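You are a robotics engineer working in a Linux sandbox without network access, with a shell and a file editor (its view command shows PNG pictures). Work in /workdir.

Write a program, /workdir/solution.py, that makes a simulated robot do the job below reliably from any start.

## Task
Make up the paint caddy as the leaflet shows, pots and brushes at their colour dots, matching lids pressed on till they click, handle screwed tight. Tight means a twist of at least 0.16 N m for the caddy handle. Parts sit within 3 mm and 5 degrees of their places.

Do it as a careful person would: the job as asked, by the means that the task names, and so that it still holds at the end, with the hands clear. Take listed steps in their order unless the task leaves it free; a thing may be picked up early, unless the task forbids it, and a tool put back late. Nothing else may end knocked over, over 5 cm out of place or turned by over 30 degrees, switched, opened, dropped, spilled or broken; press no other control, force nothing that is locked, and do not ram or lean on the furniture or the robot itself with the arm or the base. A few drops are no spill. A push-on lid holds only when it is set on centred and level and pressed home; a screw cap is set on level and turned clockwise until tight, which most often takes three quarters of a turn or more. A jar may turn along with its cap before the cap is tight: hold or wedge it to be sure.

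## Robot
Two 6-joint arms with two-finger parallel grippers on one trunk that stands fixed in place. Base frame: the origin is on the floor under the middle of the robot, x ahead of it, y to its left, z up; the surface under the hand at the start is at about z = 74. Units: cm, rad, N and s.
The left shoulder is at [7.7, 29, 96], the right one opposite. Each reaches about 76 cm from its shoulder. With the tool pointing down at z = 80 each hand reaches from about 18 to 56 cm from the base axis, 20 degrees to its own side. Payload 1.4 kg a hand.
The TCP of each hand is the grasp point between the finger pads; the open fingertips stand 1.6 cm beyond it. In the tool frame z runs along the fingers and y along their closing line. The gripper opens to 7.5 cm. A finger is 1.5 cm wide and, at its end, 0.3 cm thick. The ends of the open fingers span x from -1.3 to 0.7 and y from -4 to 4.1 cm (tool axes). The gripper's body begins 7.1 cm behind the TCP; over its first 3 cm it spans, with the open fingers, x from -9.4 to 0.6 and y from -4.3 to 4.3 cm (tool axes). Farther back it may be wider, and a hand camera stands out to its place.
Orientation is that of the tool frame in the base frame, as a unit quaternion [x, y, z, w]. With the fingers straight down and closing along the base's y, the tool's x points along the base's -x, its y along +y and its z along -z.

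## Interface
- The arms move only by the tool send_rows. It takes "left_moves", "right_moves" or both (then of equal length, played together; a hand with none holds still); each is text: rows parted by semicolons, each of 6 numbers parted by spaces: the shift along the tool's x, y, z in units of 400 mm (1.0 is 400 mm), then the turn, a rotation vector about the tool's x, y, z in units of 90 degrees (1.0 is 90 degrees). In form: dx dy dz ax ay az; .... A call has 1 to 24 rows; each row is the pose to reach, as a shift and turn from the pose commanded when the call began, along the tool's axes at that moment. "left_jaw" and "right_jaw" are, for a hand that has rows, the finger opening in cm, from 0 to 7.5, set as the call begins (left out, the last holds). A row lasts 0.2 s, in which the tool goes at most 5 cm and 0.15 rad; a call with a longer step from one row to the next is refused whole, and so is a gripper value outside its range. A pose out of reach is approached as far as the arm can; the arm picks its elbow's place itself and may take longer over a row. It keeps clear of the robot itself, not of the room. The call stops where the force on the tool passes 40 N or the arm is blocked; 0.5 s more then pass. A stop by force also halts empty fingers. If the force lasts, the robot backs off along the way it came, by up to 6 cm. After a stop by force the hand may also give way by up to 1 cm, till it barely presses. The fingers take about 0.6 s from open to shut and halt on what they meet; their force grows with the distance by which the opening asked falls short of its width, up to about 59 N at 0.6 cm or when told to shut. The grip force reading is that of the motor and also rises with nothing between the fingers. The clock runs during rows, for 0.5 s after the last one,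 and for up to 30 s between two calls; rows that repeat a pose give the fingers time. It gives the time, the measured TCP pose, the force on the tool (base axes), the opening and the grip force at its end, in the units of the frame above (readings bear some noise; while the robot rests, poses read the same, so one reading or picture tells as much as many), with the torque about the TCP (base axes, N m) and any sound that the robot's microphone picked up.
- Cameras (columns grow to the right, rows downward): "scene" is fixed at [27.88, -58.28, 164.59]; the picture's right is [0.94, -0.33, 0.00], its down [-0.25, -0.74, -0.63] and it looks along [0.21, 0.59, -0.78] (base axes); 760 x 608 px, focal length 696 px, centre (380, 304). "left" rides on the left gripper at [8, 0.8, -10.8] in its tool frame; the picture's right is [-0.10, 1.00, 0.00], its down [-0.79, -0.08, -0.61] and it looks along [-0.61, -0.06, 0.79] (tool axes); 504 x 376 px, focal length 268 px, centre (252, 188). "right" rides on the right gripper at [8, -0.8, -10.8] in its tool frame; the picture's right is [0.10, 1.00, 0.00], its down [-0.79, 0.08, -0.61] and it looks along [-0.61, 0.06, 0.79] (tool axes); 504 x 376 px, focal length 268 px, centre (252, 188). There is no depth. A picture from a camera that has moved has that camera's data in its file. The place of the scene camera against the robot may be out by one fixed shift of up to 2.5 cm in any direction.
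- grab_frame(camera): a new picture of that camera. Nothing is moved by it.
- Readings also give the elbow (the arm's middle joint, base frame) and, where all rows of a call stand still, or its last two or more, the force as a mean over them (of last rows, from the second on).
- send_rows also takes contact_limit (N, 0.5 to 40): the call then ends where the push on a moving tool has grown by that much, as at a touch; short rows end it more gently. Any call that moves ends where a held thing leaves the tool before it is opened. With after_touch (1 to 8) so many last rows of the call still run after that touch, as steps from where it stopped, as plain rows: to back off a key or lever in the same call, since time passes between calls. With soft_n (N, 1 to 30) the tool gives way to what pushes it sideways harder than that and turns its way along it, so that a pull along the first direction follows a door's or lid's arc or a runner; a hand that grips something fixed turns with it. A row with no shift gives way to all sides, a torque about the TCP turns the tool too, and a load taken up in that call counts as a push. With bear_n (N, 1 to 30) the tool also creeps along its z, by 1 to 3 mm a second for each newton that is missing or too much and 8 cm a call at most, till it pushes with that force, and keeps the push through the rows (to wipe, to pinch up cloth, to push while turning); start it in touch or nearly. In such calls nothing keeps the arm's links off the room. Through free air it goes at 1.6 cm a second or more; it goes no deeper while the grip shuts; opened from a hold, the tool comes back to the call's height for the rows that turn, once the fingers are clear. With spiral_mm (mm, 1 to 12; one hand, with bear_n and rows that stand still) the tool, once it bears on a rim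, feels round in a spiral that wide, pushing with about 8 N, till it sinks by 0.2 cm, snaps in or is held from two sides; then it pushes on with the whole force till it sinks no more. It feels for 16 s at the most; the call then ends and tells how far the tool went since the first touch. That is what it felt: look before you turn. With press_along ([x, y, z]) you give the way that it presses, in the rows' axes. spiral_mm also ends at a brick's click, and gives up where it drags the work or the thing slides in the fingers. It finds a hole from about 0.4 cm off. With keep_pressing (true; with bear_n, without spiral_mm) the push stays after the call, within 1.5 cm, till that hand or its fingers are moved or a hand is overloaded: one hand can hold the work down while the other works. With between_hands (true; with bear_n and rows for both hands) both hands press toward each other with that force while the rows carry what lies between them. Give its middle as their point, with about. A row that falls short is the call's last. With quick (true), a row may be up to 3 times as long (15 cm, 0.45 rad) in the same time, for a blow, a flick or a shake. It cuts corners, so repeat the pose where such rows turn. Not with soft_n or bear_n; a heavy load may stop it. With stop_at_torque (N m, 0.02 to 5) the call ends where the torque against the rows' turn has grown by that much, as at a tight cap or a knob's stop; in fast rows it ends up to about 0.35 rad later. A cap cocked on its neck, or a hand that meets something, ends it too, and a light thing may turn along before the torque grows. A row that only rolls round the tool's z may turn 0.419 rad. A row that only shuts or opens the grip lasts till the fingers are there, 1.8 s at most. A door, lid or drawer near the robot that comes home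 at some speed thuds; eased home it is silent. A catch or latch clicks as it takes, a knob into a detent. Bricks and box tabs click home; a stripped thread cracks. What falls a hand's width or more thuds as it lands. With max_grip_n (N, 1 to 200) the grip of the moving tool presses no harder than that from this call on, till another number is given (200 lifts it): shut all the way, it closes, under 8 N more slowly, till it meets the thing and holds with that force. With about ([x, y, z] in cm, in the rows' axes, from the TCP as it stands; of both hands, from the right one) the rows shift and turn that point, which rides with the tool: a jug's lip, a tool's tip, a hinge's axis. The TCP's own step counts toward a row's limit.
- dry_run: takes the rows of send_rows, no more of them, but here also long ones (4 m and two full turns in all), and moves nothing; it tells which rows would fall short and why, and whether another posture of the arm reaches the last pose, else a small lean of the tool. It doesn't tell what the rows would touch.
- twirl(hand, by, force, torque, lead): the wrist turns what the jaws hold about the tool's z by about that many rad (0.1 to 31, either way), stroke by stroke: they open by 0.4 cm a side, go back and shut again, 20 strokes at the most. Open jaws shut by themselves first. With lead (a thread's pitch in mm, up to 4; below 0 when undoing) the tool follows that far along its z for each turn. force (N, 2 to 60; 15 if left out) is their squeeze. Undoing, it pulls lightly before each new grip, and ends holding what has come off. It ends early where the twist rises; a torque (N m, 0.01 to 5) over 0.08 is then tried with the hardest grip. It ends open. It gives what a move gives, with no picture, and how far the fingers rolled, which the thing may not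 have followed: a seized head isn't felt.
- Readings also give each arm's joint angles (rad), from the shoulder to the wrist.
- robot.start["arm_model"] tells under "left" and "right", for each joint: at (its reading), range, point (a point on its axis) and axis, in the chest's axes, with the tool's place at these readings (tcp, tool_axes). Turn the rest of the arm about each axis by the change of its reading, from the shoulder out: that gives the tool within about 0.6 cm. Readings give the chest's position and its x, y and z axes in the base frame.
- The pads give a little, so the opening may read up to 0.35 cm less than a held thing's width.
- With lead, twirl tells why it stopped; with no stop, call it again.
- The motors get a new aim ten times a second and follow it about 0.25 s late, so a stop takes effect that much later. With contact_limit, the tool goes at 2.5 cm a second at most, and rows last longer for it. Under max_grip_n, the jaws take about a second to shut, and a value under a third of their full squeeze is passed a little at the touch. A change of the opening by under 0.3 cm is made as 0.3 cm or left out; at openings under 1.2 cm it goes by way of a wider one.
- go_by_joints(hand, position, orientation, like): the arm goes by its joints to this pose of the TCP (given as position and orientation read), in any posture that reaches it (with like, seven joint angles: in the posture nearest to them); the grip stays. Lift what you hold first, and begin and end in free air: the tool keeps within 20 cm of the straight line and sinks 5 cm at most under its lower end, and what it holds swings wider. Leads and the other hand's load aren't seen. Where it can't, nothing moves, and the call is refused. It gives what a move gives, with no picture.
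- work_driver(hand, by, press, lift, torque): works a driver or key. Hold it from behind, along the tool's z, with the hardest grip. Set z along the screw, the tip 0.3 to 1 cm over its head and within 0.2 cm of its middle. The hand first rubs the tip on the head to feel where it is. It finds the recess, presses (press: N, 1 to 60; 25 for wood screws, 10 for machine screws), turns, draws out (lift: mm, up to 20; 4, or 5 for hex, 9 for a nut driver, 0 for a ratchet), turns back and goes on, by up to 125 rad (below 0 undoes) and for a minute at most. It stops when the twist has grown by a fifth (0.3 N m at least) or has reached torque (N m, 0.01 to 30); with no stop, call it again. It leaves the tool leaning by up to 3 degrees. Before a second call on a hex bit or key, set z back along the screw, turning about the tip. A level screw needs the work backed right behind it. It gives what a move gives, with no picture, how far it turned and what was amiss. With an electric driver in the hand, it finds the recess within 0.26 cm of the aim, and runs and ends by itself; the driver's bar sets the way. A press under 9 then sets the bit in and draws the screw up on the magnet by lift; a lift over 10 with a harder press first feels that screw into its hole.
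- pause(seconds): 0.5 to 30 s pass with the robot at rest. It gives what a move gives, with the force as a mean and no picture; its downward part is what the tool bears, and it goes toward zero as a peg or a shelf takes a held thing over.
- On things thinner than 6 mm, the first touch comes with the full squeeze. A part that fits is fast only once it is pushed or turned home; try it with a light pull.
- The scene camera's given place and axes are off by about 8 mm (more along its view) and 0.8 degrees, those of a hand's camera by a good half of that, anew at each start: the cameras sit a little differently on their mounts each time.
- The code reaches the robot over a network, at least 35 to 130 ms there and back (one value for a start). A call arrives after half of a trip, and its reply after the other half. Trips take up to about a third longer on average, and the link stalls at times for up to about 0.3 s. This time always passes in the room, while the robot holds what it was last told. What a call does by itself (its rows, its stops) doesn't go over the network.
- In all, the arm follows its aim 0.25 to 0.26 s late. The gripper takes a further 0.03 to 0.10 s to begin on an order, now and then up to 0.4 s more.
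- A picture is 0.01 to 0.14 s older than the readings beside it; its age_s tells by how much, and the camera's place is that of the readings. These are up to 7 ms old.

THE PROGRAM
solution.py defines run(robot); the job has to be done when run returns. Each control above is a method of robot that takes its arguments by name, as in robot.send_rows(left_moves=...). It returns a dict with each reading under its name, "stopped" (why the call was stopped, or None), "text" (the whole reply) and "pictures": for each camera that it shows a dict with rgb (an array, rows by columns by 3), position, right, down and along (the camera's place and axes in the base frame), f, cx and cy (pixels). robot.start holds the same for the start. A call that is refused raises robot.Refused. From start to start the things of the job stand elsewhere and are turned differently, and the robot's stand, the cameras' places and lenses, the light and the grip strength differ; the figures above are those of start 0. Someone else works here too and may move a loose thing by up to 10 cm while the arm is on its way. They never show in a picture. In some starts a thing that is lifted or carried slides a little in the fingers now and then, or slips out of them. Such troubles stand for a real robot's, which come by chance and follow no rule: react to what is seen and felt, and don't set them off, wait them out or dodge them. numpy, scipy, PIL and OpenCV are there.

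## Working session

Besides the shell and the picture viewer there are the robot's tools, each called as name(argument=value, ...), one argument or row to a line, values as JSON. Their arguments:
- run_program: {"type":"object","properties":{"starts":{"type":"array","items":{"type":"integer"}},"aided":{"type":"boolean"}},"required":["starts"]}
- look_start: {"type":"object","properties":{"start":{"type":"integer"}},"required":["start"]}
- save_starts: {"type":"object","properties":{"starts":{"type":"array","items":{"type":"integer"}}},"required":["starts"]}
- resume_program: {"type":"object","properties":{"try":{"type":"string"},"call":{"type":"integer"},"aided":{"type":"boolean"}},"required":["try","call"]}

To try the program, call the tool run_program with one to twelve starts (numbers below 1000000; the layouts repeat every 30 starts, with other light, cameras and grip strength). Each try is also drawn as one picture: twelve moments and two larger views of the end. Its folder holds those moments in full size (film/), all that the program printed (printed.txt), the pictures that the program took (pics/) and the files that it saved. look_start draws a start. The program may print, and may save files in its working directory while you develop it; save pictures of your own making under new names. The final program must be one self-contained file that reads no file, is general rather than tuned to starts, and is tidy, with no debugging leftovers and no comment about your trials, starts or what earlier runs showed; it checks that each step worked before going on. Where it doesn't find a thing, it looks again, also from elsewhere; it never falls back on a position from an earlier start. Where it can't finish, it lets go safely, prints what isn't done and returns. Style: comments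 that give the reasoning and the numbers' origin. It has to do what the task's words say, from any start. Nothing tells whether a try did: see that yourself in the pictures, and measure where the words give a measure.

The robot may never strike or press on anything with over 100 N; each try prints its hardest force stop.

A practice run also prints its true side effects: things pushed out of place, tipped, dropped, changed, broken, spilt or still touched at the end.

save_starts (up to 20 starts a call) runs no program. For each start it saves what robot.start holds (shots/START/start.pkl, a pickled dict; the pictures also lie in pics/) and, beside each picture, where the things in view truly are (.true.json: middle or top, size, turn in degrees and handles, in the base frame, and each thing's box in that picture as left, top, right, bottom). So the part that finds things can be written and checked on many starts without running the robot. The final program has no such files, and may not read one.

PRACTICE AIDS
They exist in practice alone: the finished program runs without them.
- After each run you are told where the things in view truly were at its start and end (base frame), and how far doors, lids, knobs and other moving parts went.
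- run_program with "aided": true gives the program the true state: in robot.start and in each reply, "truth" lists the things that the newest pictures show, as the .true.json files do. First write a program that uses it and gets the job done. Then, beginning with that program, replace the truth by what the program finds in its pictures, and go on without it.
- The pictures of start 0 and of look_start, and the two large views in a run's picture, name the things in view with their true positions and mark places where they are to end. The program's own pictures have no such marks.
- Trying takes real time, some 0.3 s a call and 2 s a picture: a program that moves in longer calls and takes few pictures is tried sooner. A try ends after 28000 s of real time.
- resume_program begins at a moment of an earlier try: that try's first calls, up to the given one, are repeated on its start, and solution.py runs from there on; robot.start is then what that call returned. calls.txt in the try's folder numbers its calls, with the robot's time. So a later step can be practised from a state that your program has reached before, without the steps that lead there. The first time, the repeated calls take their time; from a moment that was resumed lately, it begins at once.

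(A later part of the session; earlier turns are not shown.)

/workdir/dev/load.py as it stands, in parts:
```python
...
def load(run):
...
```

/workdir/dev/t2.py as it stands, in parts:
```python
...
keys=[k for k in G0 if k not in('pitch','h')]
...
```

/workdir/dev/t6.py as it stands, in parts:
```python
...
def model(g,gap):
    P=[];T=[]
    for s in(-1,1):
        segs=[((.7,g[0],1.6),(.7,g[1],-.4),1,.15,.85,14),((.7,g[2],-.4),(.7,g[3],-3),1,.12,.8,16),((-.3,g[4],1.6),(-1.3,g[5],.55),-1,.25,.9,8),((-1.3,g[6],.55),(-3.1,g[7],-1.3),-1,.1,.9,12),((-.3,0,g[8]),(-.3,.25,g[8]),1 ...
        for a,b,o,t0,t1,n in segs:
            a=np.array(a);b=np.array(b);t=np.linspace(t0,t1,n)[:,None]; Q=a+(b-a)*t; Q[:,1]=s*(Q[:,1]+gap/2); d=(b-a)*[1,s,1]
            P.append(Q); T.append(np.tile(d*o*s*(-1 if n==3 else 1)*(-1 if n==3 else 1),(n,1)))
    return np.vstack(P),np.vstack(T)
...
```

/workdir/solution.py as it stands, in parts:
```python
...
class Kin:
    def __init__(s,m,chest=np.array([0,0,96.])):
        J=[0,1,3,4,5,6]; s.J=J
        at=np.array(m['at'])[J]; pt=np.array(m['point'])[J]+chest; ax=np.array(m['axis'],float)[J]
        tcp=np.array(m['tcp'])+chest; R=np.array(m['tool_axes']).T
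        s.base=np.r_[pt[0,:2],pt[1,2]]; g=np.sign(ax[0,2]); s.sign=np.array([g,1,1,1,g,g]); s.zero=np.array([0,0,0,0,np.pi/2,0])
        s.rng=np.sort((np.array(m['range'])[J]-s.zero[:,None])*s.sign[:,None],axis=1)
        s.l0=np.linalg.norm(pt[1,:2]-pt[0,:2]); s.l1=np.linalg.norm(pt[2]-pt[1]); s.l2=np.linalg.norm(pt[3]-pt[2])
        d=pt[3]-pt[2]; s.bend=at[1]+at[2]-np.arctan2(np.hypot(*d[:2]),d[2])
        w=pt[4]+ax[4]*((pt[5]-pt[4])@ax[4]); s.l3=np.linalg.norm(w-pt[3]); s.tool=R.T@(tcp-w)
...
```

View /workdir/v/m.png

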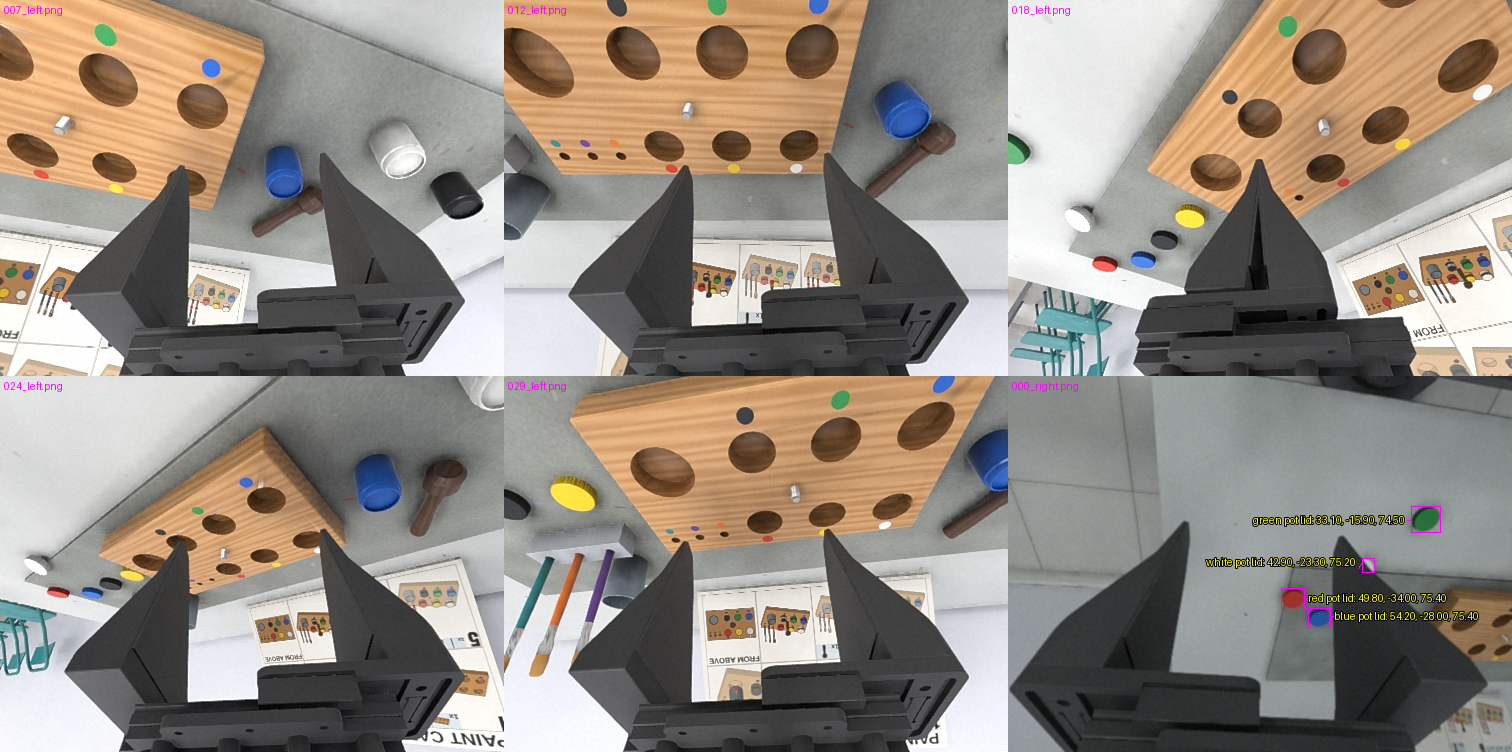

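```bash
mkdir -p /workdir/dev/src; cd /workdir/dev; cat > src/10_kin.py <<'E'
import itertools

import cv2
import numpy as np
from scipy import ndimage
from scipy.optimize import least_squares
from scipy.spatial.transform import Rotation

rad, deg, norm = np.radians, np.degrees, np.linalg.norm
UP = np.array([0.0, 0.0, 1.0])


# ---------------------------------------------------------------- geometry

def rot(axis, angle):
    """Rotation matrices about 'x', 'y' or 'z', for any array of angles."""
    angle = np.asarray(angle, float)
    i = 'xyz'.index(axis)
    j, k = (i + 1) % 3, (i + 2) % 3
    R = np.zeros(angle.shape + (3, 3))
    R[..., i, i] = 1
    R[..., j, j] = R[..., k, k] = np.cos(angle)
    R[..., k, j] = np.sin(angle)
    R[..., j, k] = -np.sin(angle)
    return R


def turn(vector):
    return Rotation.from_rotvec(vector).as_matrix()


def rotvec(R):
    return Rotation.from_matrix(R).as_rotvec()


def unit(v):
    return v / (norm(v, axis=-1, keepdims=True) + 1e-12)


def apply(R, v):
    return np.einsum('...ij,...j->...i', R, v)


def aim(heading, pitch, roll=0):
    """Tool axes for fingers that lean from straight down by `pitch` toward `heading` (degrees)."""
    return rot('z', rad(heading)) @ rot('y', -rad(pitch)) @ rot('x', rad(roll)) @ np.diag([-1.0, 1.0, -1.0])


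class Kinematics:
    """The arm as a turntable, three parallel hinges and a two-axis wrist, sized from the robot's own arm model."""

    JOINTS = [0, 1, 3, 4, 5, 6]  # the third of the seven readings is a dummy

    def __init__(self, model, chest):
        at = np.array(model['at'])[self.JOINTS]
        point = np.array(model['point'])[self.JOINTS] + chest
        axis = np.array(model['axis'], float)[self.JOINTS]
        side = np.sign(axis[0, 2])
        self.sign = np.array([side, 1, 1, 1, side, side])
        self.zero = np.array([0, 0, 0, 0, np.pi / 2, 0])
        self.range = np.sort((np.array(model['range'])[self.JOINTS] - self.zero[:, None]) * self.sign[:, None], axis=1)
        self.base = np.r_[point[0, :2], point[1, 2]]
        forearm = point[3] - point[2]
        wrist = point[4] + axis[4] * ((point[5] - point[4]) @ axis[4])
        self.links = norm(point[1, :2] - point[0, :2]), norm(point[2] - point[1]), norm(forearm), norm(wrist - point[3])
        self.bend = at[1] + at[2] - np.arctan2(norm(forearm[:2]), forearm[2])
        self.tool = np.array(model['tool_axes']) @ (np.array(model['tcp']) + chest - wrist)

    def angles(self, reading):
        return (np.array(reading)[self.JOINTS] - self.zero) * self.sign

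    def chain(self, q):
        """The joints' axes, a point on each, and the TCP's position and axes."""
        l0, l1, l2, l3 = self.links
        A = rot('z', q[..., 0])
        shoulder = self.base + l0 * A[..., 0]
        elbow = shoulder + l1 * (A @ rot('y', q[..., 1]))[..., 2]
        hinge = elbow + l2 * (A @ rot('y', q[..., 1] + q[..., 2] - self.bend))[..., 2]
        B = A @ rot('y', q[..., 1] + q[..., 2] + q[..., 3])
        wrist = hinge + l3 * B[..., 2]
        R = B @ rot('x', q[..., 4]) @ rot('z', q[..., 5])
        axes = np.stack([A[..., 2], A[..., 1], A[..., 1], A[..., 1], B[..., 0], R[..., 2]], -2)
        points = np.stack([self.base + 0 * shoulder, shoulder, elbow, hinge, wrist, wrist], -2)
        return axes, points, wrist + R @ self.tool, R

    def pose(self, q):
        return self.chain(q)[2:]

    def jacobian(self, q, point=None):
        """Shift (cm) and turn of the TCP, or of a point that rides with it, per radian of each joint."""
        axes, points, tcp, _ = self.chain(q)
        return np.c_[np.cross(axes, (tcp if point is None else point) - points), axes].T

    def solve(self, p, R):
        """Joint angles for any array of poses, elbow up; NaN where the pose is out of reach."""
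        l0, l1, l2, l3 = self.links
        w = p - R @ self.tool - self.base
        q0 = np.arctan2(w[..., 1], w[..., 0])
        M = rot('z', -q0) @ R
        slope = np.arctan2(M[..., 0, 2], M[..., 2, 2]) % (2 * np.pi)
        r = np.hypot(w[..., 0], w[..., 1]) - l0 - l3 * np.sin(slope)
        z = w[..., 2] - l3 * np.cos(slope)
        cosine = (r * r + z * z - l1 * l1 - l2 * l2) / (2 * l1 * l2)
        fold = np.arccos(np.where(np.abs(cosine) <= 1, cosine, np.nan))
        q1 = np.arctan2(r, z) - np.arctan2(l2 * np.sin(fold), l1 + l2 * np.cos(fold))
        q2 = fold + self.bend
        q4 = -np.arcsin(np.clip(M[..., 1, 2], -1, 1))
        q5 = np.arctan2(M[..., 1, 0], M[..., 1, 1])
        return np.stack(np.broadcast_arrays(q0, q1, q2, slope - q1 - q2, q4, q5), -1)

    def margin(self, q):
        """Radians left to the nearest joint limit; a nearly straight elbow counts as one."""
        room = np.minimum(q - self.range[:, 0], self.range[:, 1] - q)
        room[..., 2] = np.minimum(room[..., 2], (q[..., 2] - self.bend - 0.2) / 2)
        return np.nan_to_num(room.min(-1), nan=-1)
E
cat > log.py <<'E'


import pickle, time
class Logged:
    def __init__(s,robot): s.r=robot; s.start=robot.start; s.Refused=robot.Refused; s.log=[]; s.note=None
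    def __getattr__(s,name):
        def f(**kw):
            r=getattr(s.r,name)(**kw)
            q={k:v for k,v in r.items() if k!='pictures'}; q['pictures']={c:{a:b for a,b in p.items() if a!='rgb'} for c,p in r['pictures'].items()}
            s.log.append(dict(call=name,kw=kw,r=q,note=s.note,t=time.time())); return r
        return f
    def save(s,**kw): pickle.dump(dict(start=s.start,log=s.log,**kw),open('log.pkl','wb'))
E
cat > expA.py <<'E'

LEAD=rad([[.2,1.5,1.0,1.3,.85,.9],[-.2,-1.85,-1.25,-1.4,-.85,-.9]])
class Arm1:
    def __init__(s,robot,h):
        s.robot=robot; s.h=h; s.k=Kinematics(robot.start['arm_model'][h],np.array([0,0,96.])); s.read(robot.start); s.cmd=s.q.copy(); s.lead=LEAD.copy()
    def read(s,r):
        q=s.k.angles(r[s.h+'_joint angles']); J=s.k.jacobian(q)[:3]; e=np.array(r[s.h+'_position'])-s.k.pose(q)[0]
        s.q=q+J.T@np.linalg.solve(J@J.T+np.eye(3)*400,e); s.e=e
    def send(s,path,**kw):
        rows=[]; a=s.cmd
        for b in path:
            pa,Ra=s.k.pose(a); pb,Rb=s.k.pose(b)
            n=int(max(norm(pb-pa)/4,norm(rotvec(Ra.T@Rb))/.12))+1
            rows+=[a+(b-a)*(i+1)/n for i in range(n)]; a=b
        for i in range(0,len(rows),24):
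            p0,R0=s.k.pose(s.cmd); P,R=s.k.pose(np.array(rows[i:i+24]))
            t=';'.join(' '.join('%.6f'%v for v in r) for r in np.c_[(P-p0)@R0/40,rotvec(R0.T@R)/(np.pi/2)])
            r=s.robot.send_rows(**{s.h+'_moves':t},**kw); s.cmd=rows[i:i+24][-1]; s.read(r)
    def go(s,q,n=1,hold=0):
        d=q-s.q; L=np.where(d>0,s.lead[0],s.lead[1]); q0=s.q.copy()
        s.send([q0+.7*L]+[q0+L+d*(i+1)/n for i in range(n)]+[q+L]*hold)
def run(robot):
    robot=Logged(robot); out=[]; rng=np.random.default_rng(0)
    a=Arm1(robot,'left'); b=Arm1(robot,'right')
    for p,R in (([52,14,92],aim(-20,35)),([35,35,92],aim(30,15))):
        qc=a.k.solve(np.array(p,float),R); a.go(qc,8)
        for it in range(110):
            size=rng.choice([.25,.5,1,2,4]); n=rng.choice([1,3]); hold=rng.choice([0,2])
            sg=np.where(rng.random(6)<.5+deg(qc-a.q)/12,1,-1)
            q0=a.q.copy(); c0=a.cmd.copy(); q=q0+rad(size)*sg
            a.go(q,n,hold); out.append(dict(p=p,size=size,n=n,hold=hold,sg=sg,q0=q0,c0=c0,q=a.q.copy(),want=q,cmd=a.cmd.copy(),e=a.e))
    robot.save(out=out)
E
cat src/10_kin.py log.py expA.py > ../solution.py
```

```text
(no output)
```

run_program(
  starts=[0,1],
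)

```text
start 0: the program ran to its end; ended at 316 s after 222 calls; force stops 0; side effects: none; picture: runs/008_start0/film.png
truly, at the start (base frame, cm): white paint pot middle [50.2, 37.4, 77.0], turned -49.0 degrees; yellow paint pot middle [33.0, 27.7, 76.1], turned -119.0 degrees; red paint pot middle [46.6, 51.7, 77.0], turned 37.0 degrees; blue paint pot middle [55.9, 28.6, 77.0], turned -81.0 degrees; green paint pot middle [27.5, 39.2, 76.1], turned -1.0 degrees; black paint pot middle [53.5, 48.0, 77.0], turned 158.0 degrees; orange paintbrush middle [61.2, -16.0, 83.3], turned -90.0 degrees; purple paintbrush middle [61.2, -12.0, 83.3], turned -90.0 degrees; teal paintbrush middle [61.2, -20.0, 83.3], turned -90.0 degrees; rinse beaker middle [68.0, -13.8, 78.2], turned 75.0 degrees; white pot lid middle [42.9, -23.3, 75.2], turned -19.0 degrees; yellow pot lid middle [54.2, -12.0, 75.4], turned -90.0 degrees; red pot lid middle [49.8, -34.0, 75.4], turned -170.0 degrees; blue pot lid middle [54.2, -28.0, 75.4], turned -90.0 degrees; green pot lid middle [33.1, -15.9, 74.5], turned -22.0 degrees; black pot lid middle [54.2, -20.0, 75.4], turned -90.0 degrees
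truly, at the end (base frame, cm): white paint pot middle [50.2, 37.4, 77.0], turned -49.0 degrees; yellow paint pot middle [33.0, 27.7, 76.1], turned -119.0 degrees; red paint pot middle [46.6, 51.7, 77.0], turned 37.0 degrees; blue paint pot middle [55.9, 28.6, 77.0], turned -81.0 degrees; green paint pot middle [27.5, 39.2, 76.1], turned -1.0 degrees; black paint pot middle [53.5, 48.0, 77.0], turned 158.0 degrees; orange paintbrush middle [61.2, -16.0, 83.3], turned -90.0 degrees; purple paintbrush middle [61.2, -12.0, 83.3], turned -90.0 degrees; teal paintbrush middle [61.2, -20.0, 83.3], turned -90.0 degrees; rinse beaker middle [68.0, -13.8, 78.2], turned 75.0 degrees; white pot lid middle [42.9, -23.3, 75.2], turned -19.0 degrees; yellow pot lid middle [54.2, -12.0, 75.4], turned -90.0 degrees; red pot lid middle [49.8, -34.0, 75.4], turned -170.0 degrees; blue pot lid middle [54.2, -28.0, 75.4], turned -90.0 degrees; green pot lid middle [33.1, -15.9, 74.5], turned -22.0 degrees; black pot lid middle [54.2, -20.0, 75.4], turned -90.0 degrees

start 1: the program ran to its end; ended at 311 s after 222 calls; force stops 0; side effects: none; picture: runs/008_start1/film.png
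truly, at the start (base frame, cm): white paint pot middle [53.1, 41.7, 77.0], turned 168.0 degrees; yellow paint pot middle [46.3, 28.1, 77.0], turned 164.0 degrees; red paint pot middle [45.6, 47.7, 77.0], turned -40.0 degrees; blue paint pot middle [55.1, 31.6, 77.0], turned 44.0 degrees; green paint pot middle [31.3, 25.7, 76.1], turned 99.0 degrees; black paint pot middle [53.0, 52.0, 77.0], turned 146.0 degrees; orange paintbrush middle [61.2, -16.0, 83.3], turned -90.0 degrees; purple paintbrush middle [61.2, -12.0, 83.3], turned -90.0 degrees; teal paintbrush middle [61.2, -20.0, 83.3], turned -90.0 degrees; rinse beaker middle [71.2, -28.3, 78.2], turned 152.0 degrees; white pot lid middle [31.9, -11.4, 74.5], turned -32.0 degrees; yellow pot lid middle [54.2, -12.0, 75.4], turned -90.0 degrees; red pot lid middle [44.4, -34.5, 75.2], turned 100.0 degrees; blue pot lid middle [48.3, -26.9, 75.4], turned 100.0 degrees; green pot lid middle [37.7, 1.4, 74.5], turned -97.0 degrees; black pot lid middle [55.3, -21.4, 75.4], turned 164.0 degrees
truly, at the end (base frame, cm): white paint pot middle [53.1, 41.7, 77.0], turned 168.0 degrees; yellow paint pot middle [46.3, 28.1, 77.0], turned 164.0 degrees; red paint pot middle [45.6, 47.7, 77.0], turned -40.0 degrees; blue paint pot middle [55.1, 31.6, 77.0], turned 44.0 degrees; green paint pot middle [31.3, 25.7, 76.1], turned 99.0 degrees; black paint pot middle [53.0, 52.0, 77.0], turned 146.0 degrees; orange paintbrush middle [61.2, -16.0, 83.3], turned -90.0 degrees; purple paintbrush middle [61.2, -12.0, 83.3], turned -90.0 degrees; teal paintbrush middle [61.2, -20.0, 83.3], turned -90.0 degrees; rinse beaker middle [71.2, -28.3, 78.2], turned 152.0 degrees; white pot lid middle [31.9, -11.4, 74.5], turned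 -32.0 degrees; yellow pot lid middle [54.2, -12.0, 75.4], turned -90.0 degrees; red pot lid middle [44.4, -34.5, 75.2], turned 100.0 degrees; blue pot lid middle [48.3, -26.9, 75.4], turned 100.0 degrees; green pot lid middle [37.7, 1.4, 74.5], turned -97.0 degrees; black pot lid middle [55.3, -21.4, 75.4], turned 164.0 degrees
```

```bash
cd /workdir/dev; cat > a1.py <<'E'
import pickle,numpy as np
np.set_printoptions(precision=2,suppress=True,linewidth=200)
for run in('008_start0','008_start1'):
    L=pickle.load(open(f'../runs/{run}/log.pkl','rb')); O=L['out']; print(run,L['log'][-1]['t']-L['log'][0]['t'],np.std([o['e'] for o in O],0),np.mean([o['e'] for o in O],0))
    for p in (52,35):
        for size in(.25,.5,1,2,4):
            S=[o for o in O if o['p'][0]==p and o['size']==size]
            e=np.degrees([(o['cmd']-o['q']) for o in S]); sg=np.array([o['sg'] for o in S])
            f=lambda s,fn:np.array([fn(e[sg[:,j]==s,j]) for j in range(6)])
            print(p,'%4s'%size,len(S),'+',f(1,np.mean),f(1,np.std),'-',f(-1,np.mean),f(-1,np.std))
E
python a1.py
```

```text
008_start0 125.83175539970398 [0.02 0.03 0.03] [-0.    0.01 -0.  ]
52 0.25 24 + [0.27 1.45 0.67 1.36 0.93 0.83] [0.14 0.12 0.2  0.17 0.13 0.12] - [-0.32 -1.93 -1.35 -1.33 -0.88 -0.83] [0.12 0.09 0.16 0.14 0.14 0.09]
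52  0.5 20 + [0.35 1.41 0.84 1.41 0.94 0.89] [0.05 0.14 0.25 0.15 0.13 0.13] - [-0.37 -1.96 -1.41 -1.33 -1.1  -0.81] [0.08 0.17 0.13 0.31 0.15 0.1 ]
52    1 27 + [0.36 1.46 0.85 1.38 1.04 0.88] [0.07 0.12 0.21 0.2  0.14 0.14] - [-0.46 -1.94 -1.42 -1.55 -1.06 -0.93] [0.13 0.21 0.29 0.2  0.15 0.1 ]
52    2 19 + [0.31 1.42 0.64 1.48 0.98 0.91] [0.1  0.2  0.39 0.18 0.11 0.13] - [-0.34 -1.81 -1.4  -1.41 -1.01 -0.96] [0.1  0.33 0.26 0.25 0.21 0.12]
52    4 20 + [0.25 1.36 0.75 1.73 1.11 0.91] [0.17 0.16 0.29 0.42 0.18 0.13] - [-0.22 -1.63 -1.29 -1.46 -1.15 -1.03] [0.15 0.27 0.25 0.31 0.23 0.22]
35 0.25 24 + [0.3  1.16 0.87 1.23 0.87 0.91] [0.1  0.14 0.12 0.16 0.05 0.17] - [-0.26 -1.37 -1.33 -1.32 -0.87 -0.75] [0.15 0.16 0.15 0.13 0.11 0.13]
35  0.5 23 + [0.44 1.15 0.78 1.23 1.01 0.96] [0.14 0.13 0.2  0.17 0.15 0.11] - [-0.37 -1.28 -1.29 -1.36 -0.92 -0.85] [0.09 0.17 0.26 0.17 0.14 0.2 ]
35    1 20 + [0.5  1.07 0.93 1.27 1.09 0.99] [0.11 0.19 0.27 0.15 0.1  0.16] - [-0.38 -1.33 -1.23 -1.54 -0.9  -0.76] [0.18 0.2  0.22 0.2  0.2  0.13]
35    2 24 + [0.43 1.08 0.8  1.29 1.07 1.06] [0.16 0.18 0.25 0.24 0.13 0.1 ] - [-0.38 -1.19 -1.38 -1.42 -0.96 -0.89] [0.15 0.19 0.24 0.24 0.18 0.16]
35    4 19 + [0.39 1.14 0.7  1.44 1.09 1.11] [0.09 0.18 0.2  0.32 0.14 0.2 ] - [-0.32 -1.03 -1.3  -1.51 -0.99 -0.95] [0.12 0.32 0.47 0.28 0.21 0.14]
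008_start1 120.13283061981201 [0.02 0.03 0.03] [ 0.01 -0.   -0.  ]
52 0.25 24 + [0.27 1.46 1.06 1.21 0.95 0.73] [0.12 0.11 0.32 0.2  0.16 0.13] - [-0.31 -2.03 -1.22 -1.3  -0.89 -0.74] [0.13 0.08 0.25 0.28 0.09 0.1 ]
52  0.5 20 + [0.41 1.32 0.92 1.26 1.03 0.75] [0.06 0.15 0.39 0.18 0.12 0.1 ] - [-0.34 -2.13 -1.13 -1.4  -0.93 -0.68] [0.07 0.15 0.28 0.24 0.18 0.19]
52    1 27 + [0.34 1.35 1.07 1.28 1.15 0.76] [0.18 0.16 0.3  0.34 0.18 0.18] - [-0.26 -2.14 -1.25 -1.36 -1.   -0.78] [0.09 0.21 0.41 0.25 0.19 0.12]
52    2 19 + [0.3  1.31 0.97 1.27 1.09 0.86] [0.13 0.29 0.21 0.21 0.18 0.18] - [-0.23 -2.07 -1.03 -1.38 -1.   -0.82] [0.16 0.15 0.54 0.33 0.2  0.23]
52    4 20 + [0.29 1.45 1.02 1.44 1.23 0.91] [0.17 0.28 0.32 0.41 0.24 0.26] - [-0.17 -1.88 -1.11 -1.55 -1.09 -0.84] [0.17 0.27 0.64 0.36 0.24 0.19]
35 0.25 24 + [0.27 0.98 0.99 1.05 0.84 0.71] [0.2  0.21 0.17 0.21 0.09 0.2 ] - [-0.3  -1.49 -1.21 -1.25 -0.9  -0.75] [0.13 0.19 0.18 0.17 0.14 0.21]
35  0.5 23 + [0.31 1.11 0.9  1.23 1.02 0.76] [0.12 0.21 0.28 0.17 0.12 0.13] - [-0.37 -1.46 -1.38 -1.19 -0.95 -0.78] [0.1  0.25 0.16 0.24 0.14 0.21]
35    1 20 + [0.35 1.06 1.15 1.3  1.08 0.79] [0.16 0.19 0.24 0.28 0.15 0.18] - [-0.35 -1.39 -1.3  -1.36 -0.97 -0.75] [0.16 0.2  0.3  0.29 0.16 0.16]
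35    2 24 + [0.37 0.94 0.87 1.29 1.21 0.94] [0.13 0.21 0.24 0.2  0.13 0.22] - [-0.3  -1.35 -1.3  -1.31 -0.96 -0.82] [0.26 0.21 0.26 0.32 0.12 0.27]
35    4 19 + [0.35 1.06 0.89 1.14 1.23 0.84] [0.2  0.18 0.32 0.29 0.24 0.29] - [-0.24 -1.21 -1.07 -1.37 -1.08 -0.86] [0.24 0.16 0.28 0.27 0.18 0.23]
```

```bash
cd /workdir/dev; cat t6.py; python - <<'E'
import pickle,numpy as np
F=pickle.load(open('fits2.pkl','rb')); print(F[0].keys())
L=pickle.load(open('../runs/006_start0/log.pkl','rb'))
for e in L['log']:
    print(e['call'],{k:v for k,v in e['kw'].items() if 'moves' not in k},e['r'].get('left_finger_gap'),e['r'].get('right_finger_gap'),end='; ')
print([e for e in L['log'] if e['call']=='grab_frame'][0]['r']['pictures'])
E
cat t2.py | head -40; cat ../start0/pics/000_left.json
```

```text
from vis0 import *
np.set_printoptions(precision=3,suppress=True,linewidth=220)
D=[]
def lin(im): return ((im/255.)**GAM*255).astype(np.float32)
GAM=float(__import__('sys').argv[1])
for st in range(40):
    s=pickle.load(open(f'../shots/{st}/start.pkl','rb'))
    for h in('left','right'):
        k=Kin(s['arm_model'][h]); c=Cam.of(s['pictures'][h]); R=Rot.from_quat(s[h+'_orientation']).as_matrix(); p=np.array(s[h+'_position'])
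        D.append(dict(h=h,c=Cam(R.T@(c.p-p),R.T@c.R,c.f,c.c),ims=[(lin(s['pictures'][h]['rgb']),s[h+'_finger_gap'])]))
for h in('left','right'):
    P=np.array([d['c'].p for d in D if d['h']==h]); Rs=Rot.from_matrix([d['c'].R for d in D if d['h']==h])
    print(h,P.mean(0),P.std(0),Rs.mean().as_matrix().T.round(4),np.degrees((Rs*Rs.mean().inv()).as_rotvec().std(0)))
L=load('006_'); 
for e in L['log'][18:]:
    if e['call']!='grab_frame': last=e; continue
    h=e['kw']['camera']
    if h!='scene': D[h=='right']['ims'].append((lin(img(e)),last['r'][h+'_finger_gap']))
g=np.array([.25,.7,.7,2.3,0,0,0,0,1.6])
def model(g,gap):
    P=[];T=[]
    for s in(-1,1):
        segs=[((.7,g[0],1.6),(.7,g[1],-.4),1,.15,.85,14),((.7,g[2],-.4),(.7,g[3],-3),1,.12,.8,16),((-.3,g[4],1.6),(-1.3,g[5],.55),-1,.25,.9,8),((-1.3,g[6],.55),(-3.1,g[7],-1.3),-1,.1,.9,12),((-.3,0,g[8]),(-.3,.25,g[8]),1,.45,.55,3)]
        for a,b,o,t0,t1,n in segs:
            a=np.array(a);b=np.array(b);t=np.linspace(t0,t1,n)[:,None]; Q=a+(b-a)*t; Q[:,1]=s*(Q[:,1]+gap/2); d=(b-a)*[1,s,1]
            P.append(Q); T.append(np.tile(d*o*s*(-1 if n==3 else 1)*(-1 if n==3 else 1),(n,1)))
    return np.vstack(P),np.vstack(T)
def meas(im,c,P,T,w):
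    uv=c.proj(P); t=c.proj(P+.001*T)-uv; n=np.c_[t[:,1],-t[:,0]]; n/=np.linalg.norm(n,axis=1)[:,None]
    s=np.arange(-w-1,w+1.01,.5); prof=sample(im,uv[:,None]+s[None,:,None]*n[:,None]).mean(2)
    g=prof[:,2:]-prof[:,:-2]; s=s[1:-1]; k=g[:,1:-1].argmax(1)+1; i=np.arange(len(k))
    a,b,c_=g[i,k-1],g[i,k],g[i,k+1]; off=s[k]+.5*np.clip(.5*(a-c_)/(a-2*b+c_-1e-9),-1,1)
    return b>6,uv+off[:,None]*n,n
for d in D: d['x']=np.zeros(6)
sig=np.r_[[.35]*3,[np.radians(.35)]*3]
for it,w in enumerate((22,16,10,6,4,3,2,2,2)):
    H=0;B=0;S=[];rr=[]
    for d in D:
        Jc=[];Jg=[];r=[]
        for im,gap in d['ims']:
            c=d['c'].moved(d['x']); P,T=model(g,gap); ok,q,n=meas(im,c,P,T,w)
            if gap<2.5: ok&=np.tile(np.arange(53)<30,2)
            f=lambda x,g: np.sum((d['c'].moved(x).proj(model(g,gap)[0])-q)*n,1)[ok]
            r0=f(d['x'],g); r.append(r0); Jc.append(np.array([(f(d['x']+e*1e-4,g)-r0)/1e-4 for e in np.eye(6)]).T); Jg.append(np.array([(f(d['x'],g+e*1e-4)-r0)/1e-4 for e in np.eye(len(g))]).T)
        r=np.concatenate(r); rr.append(r); wt=2/np.sqrt(1+(r/(w/4))**2)/(w/2)
        Jc=np.vstack([np.vstack(Jc)*wt[:,None],np.diag(1/sig)]); Jg=np.vstack([np.vstack(Jg)*wt[:,None],np.zeros((6,len(g)))]); r=np.r_[r*wt,d['x']/sig]
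        Pi=np.linalg.pinv(Jc); Jr=Jg-Jc@(Pi@Jg); H=H+Jr.T@Jr; B=B+Jr.T@r; S.append((Pi,Jg,r))
    x=-np.linalg.solve(H+np.eye(len(g)),B) if it>1 else 0*g
    g+=x
    for d,(Pi,Jg,r) in zip(D,S): d['x']-=Pi@(r+Jg@x)
print(g,np.median(np.abs(np.concatenate(rr))))
X=np.array([d['x'] for d in D])*np.r_[1,1,1,57.3,57.3,57.3]; print(X.mean(0),X.std(0)); print(X[:2],X[4:6]); print(np.sort([np.median(np.abs(r)) for r in rr])[-8:])
out=[]
for d in (D[0],D[1],D[9],D[33]):
    im,gap=d['ims'][0]; im=cv2.resize((255*(im/255)**(.7/GAM)).astype(np.uint8)[130:300,100:400],None,fx=3,fy=3,interpolation=cv2.INTER_CUBIC)
    for u in (d['c'].moved(d['x']).proj(model(g,gap)[0])+.5-[100,130])*3: cv2.circle(im,tuple(u.astype(int)),1,(255,0,0),-1)
    out.append(im)
cv2.imwrite('../v/a.png',np.vstack([np.hstack(out[:2]),np.hstack(out[2:])])[...,::-1])
dict_keys(['run', 'h', 'i', 'file', 'c0', 'c', 'org', 'good', 'n', 'last', 'im', 'mask'])
send_rows {} 7.49 7.49; send_rows {} 7.49 7.49; send_rows {'right_jaw': 7.5} 7.49 7.49; grab_frame {'camera': 'scene'} None None; grab_frame {'camera': 'right'} None None; send_rows {'right_jaw': 7.5} 7.49 7.49; grab_frame {'camera': 'scene'} None None; grab_frame {'camera': 'right'} None None; send_rows {'right_jaw': 3.6} 7.49 3.6; grab_frame {'camera': 'scene'} None None; grab_frame {'camera': 'right'} None None; send_rows {'right_jaw': 0} 7.49 0.0; grab_frame {'camera': 'scene'} None None; grab_frame {'camera': 'right'} None None; send_rows {} 7.49 0.0; send_rows {} 7.49 0.0; send_rows {'left_jaw': 7.5} 7.49 0.0; grab_frame {'camera': 'left'} None None; send_rows {'left_jaw': 6} 6.01 0.0; grab_frame {'camera': 'left'} None None; send_rows {'left_jaw': 4.5} 4.49 0.0; grab_frame {'camera': 'left'} None None; send_rows {'left_jaw': 3} 3.0 0.0; grab_frame {'camera':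 'left'} None None; send_rows {'left_jaw': 1.5} 1.49 0.0; grab_frame {'camera': 'left'} None None; send_rows {'left_jaw': 0} 0.0 0.0; grab_frame {'camera': 'left'} None None; send_rows {} 0.0 0.0; send_rows {} 0.0 0.0; send_rows {'right_jaw': 7.5} 0.0 7.49; grab_frame {'camera': 'right'} None None; send_rows {'right_jaw': 6} 0.0 6.01; grab_frame {'camera': 'right'} None None; send_rows {'right_jaw': 4.5} 0.0 4.49; grab_frame {'camera': 'right'} None None; send_rows {'right_jaw': 3} 0.0 3.0; grab_frame {'camera': 'right'} None None; send_rows {'right_jaw': 1.5} 0.0 1.49; grab_frame {'camera': 'right'} None None; send_rows {'right_jaw': 0} 0.0 0.0; grab_frame {'camera': 'right'} None None; send_rows {} 0.0 0.0; {'scene': {'position': array([ 27.88, -58.28, 164.59]), 'right': array([ 0.9449, -0.3273,  0.    ]), 'down': array([-0.2548, -0.7358, -0.6275]), 'along': array([ 0.2054,  0.5929, -0.7786]), 'f': 695.7, 'cx': 380.0, 'cy': 304.0, 'age_s': 0.108}}
from vis0 import *
np.set_printoptions(precision=3,suppress=True,linewidth=200)
F=pickle.load(open('fits.pkl','rb'))
F=[o for o in F if o['good']>0.5*o['n']]
for o in F: o['c']=Cam(**o['c']); o['im']=img(o).astype(np.float32); o['mask']=grip_mask(o['im'],0)
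keys=[k for k in G0 if k not in('pitch','h')]
def ba(FF,g,extra=True):
    ex=np.zeros(4)
    for it in range(4):
        P,N,W=model(g); dP=[]
        for k in keys: g2=dict(g); g2[k]+=.01; dP.append((model(g2)[0]-P)/.01)
        H=0;B=0;allr=[];S=[]
        for o in FF:
            c=o['c']; ok,q,n=measure(o['im'],o['mask'],c,P+o['org'],N,W,2); Q=P[ok]+o['org']; q=q[ok]; n=n[ok]
            uv=c.proj(Q); d=(uv-c.c)/c.f; E=np.c_[np.sum(d*n,1)*c.f,np.sum(d*n,1)*(d*d).sum(1)*c.f,n[:,0],n[:,1]]*extra
            r0=np.sum((uv-q)*n,1); r=r0+E@ex
            Jc=np.array([np.sum((c.moved(x*1e-4).proj(Q)-uv)*n,1)/1e-4 for x in np.eye(6)]).T
            Jg=np.c_[np.array([np.sum((c.proj(Q+d[ok]*1e-3)-uv)*n,1)/1e-3 for d in dP]).T,E]
            w=1/np.sqrt(1+(r/.4)**2); Jc=Jc*w[:,None]; Jg=Jg*w[:,None]; allr.append(r); r=r*w
            Pi=np.linalg.pinv(Jc); Jr=Jg-Jc@(Pi@Jg); H=H+Jr.T@Jr; B=B+Jr.T@r; S.append((Pi,Jg,r))
        x=-np.linalg.solve(H+1e-3*np.eye(len(B)),B)
        for o,(Pi,Jg,r) in zip(FF,S): o['c']=o['c'].moved(-Pi@(r+Jg@x))
        for k,v in zip(keys,x): g[k]+=v
        ex+=x[-4:]
    print(np.median(np.abs(np.concatenate(allr))),ex,{k:round(float(v),3) for k,v in g.items()})
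    return g
for run in('005_start0','005_start2'):
    for h in('left','right'):
        ba([o for o in F if o['run']==run and o['h']==h],dict(G0))
g=ba(F,dict(G0),False)
pickle.dump([{**o,'c':vars(o['c']),'im':0,'mask':0} for o in F],open('fits2.pkl','wb'))
{"position": [22.98, 13.21, 108.35], "right": [0.1147, 0.9932, -0.0232], "down": [0.7828, -0.076, 0.6177], "along": [0.6117, -0.0891, -0.7861], "f": 267.8, "cx": 252.0, "cy": 188.0, "age_s": 0.036}
```

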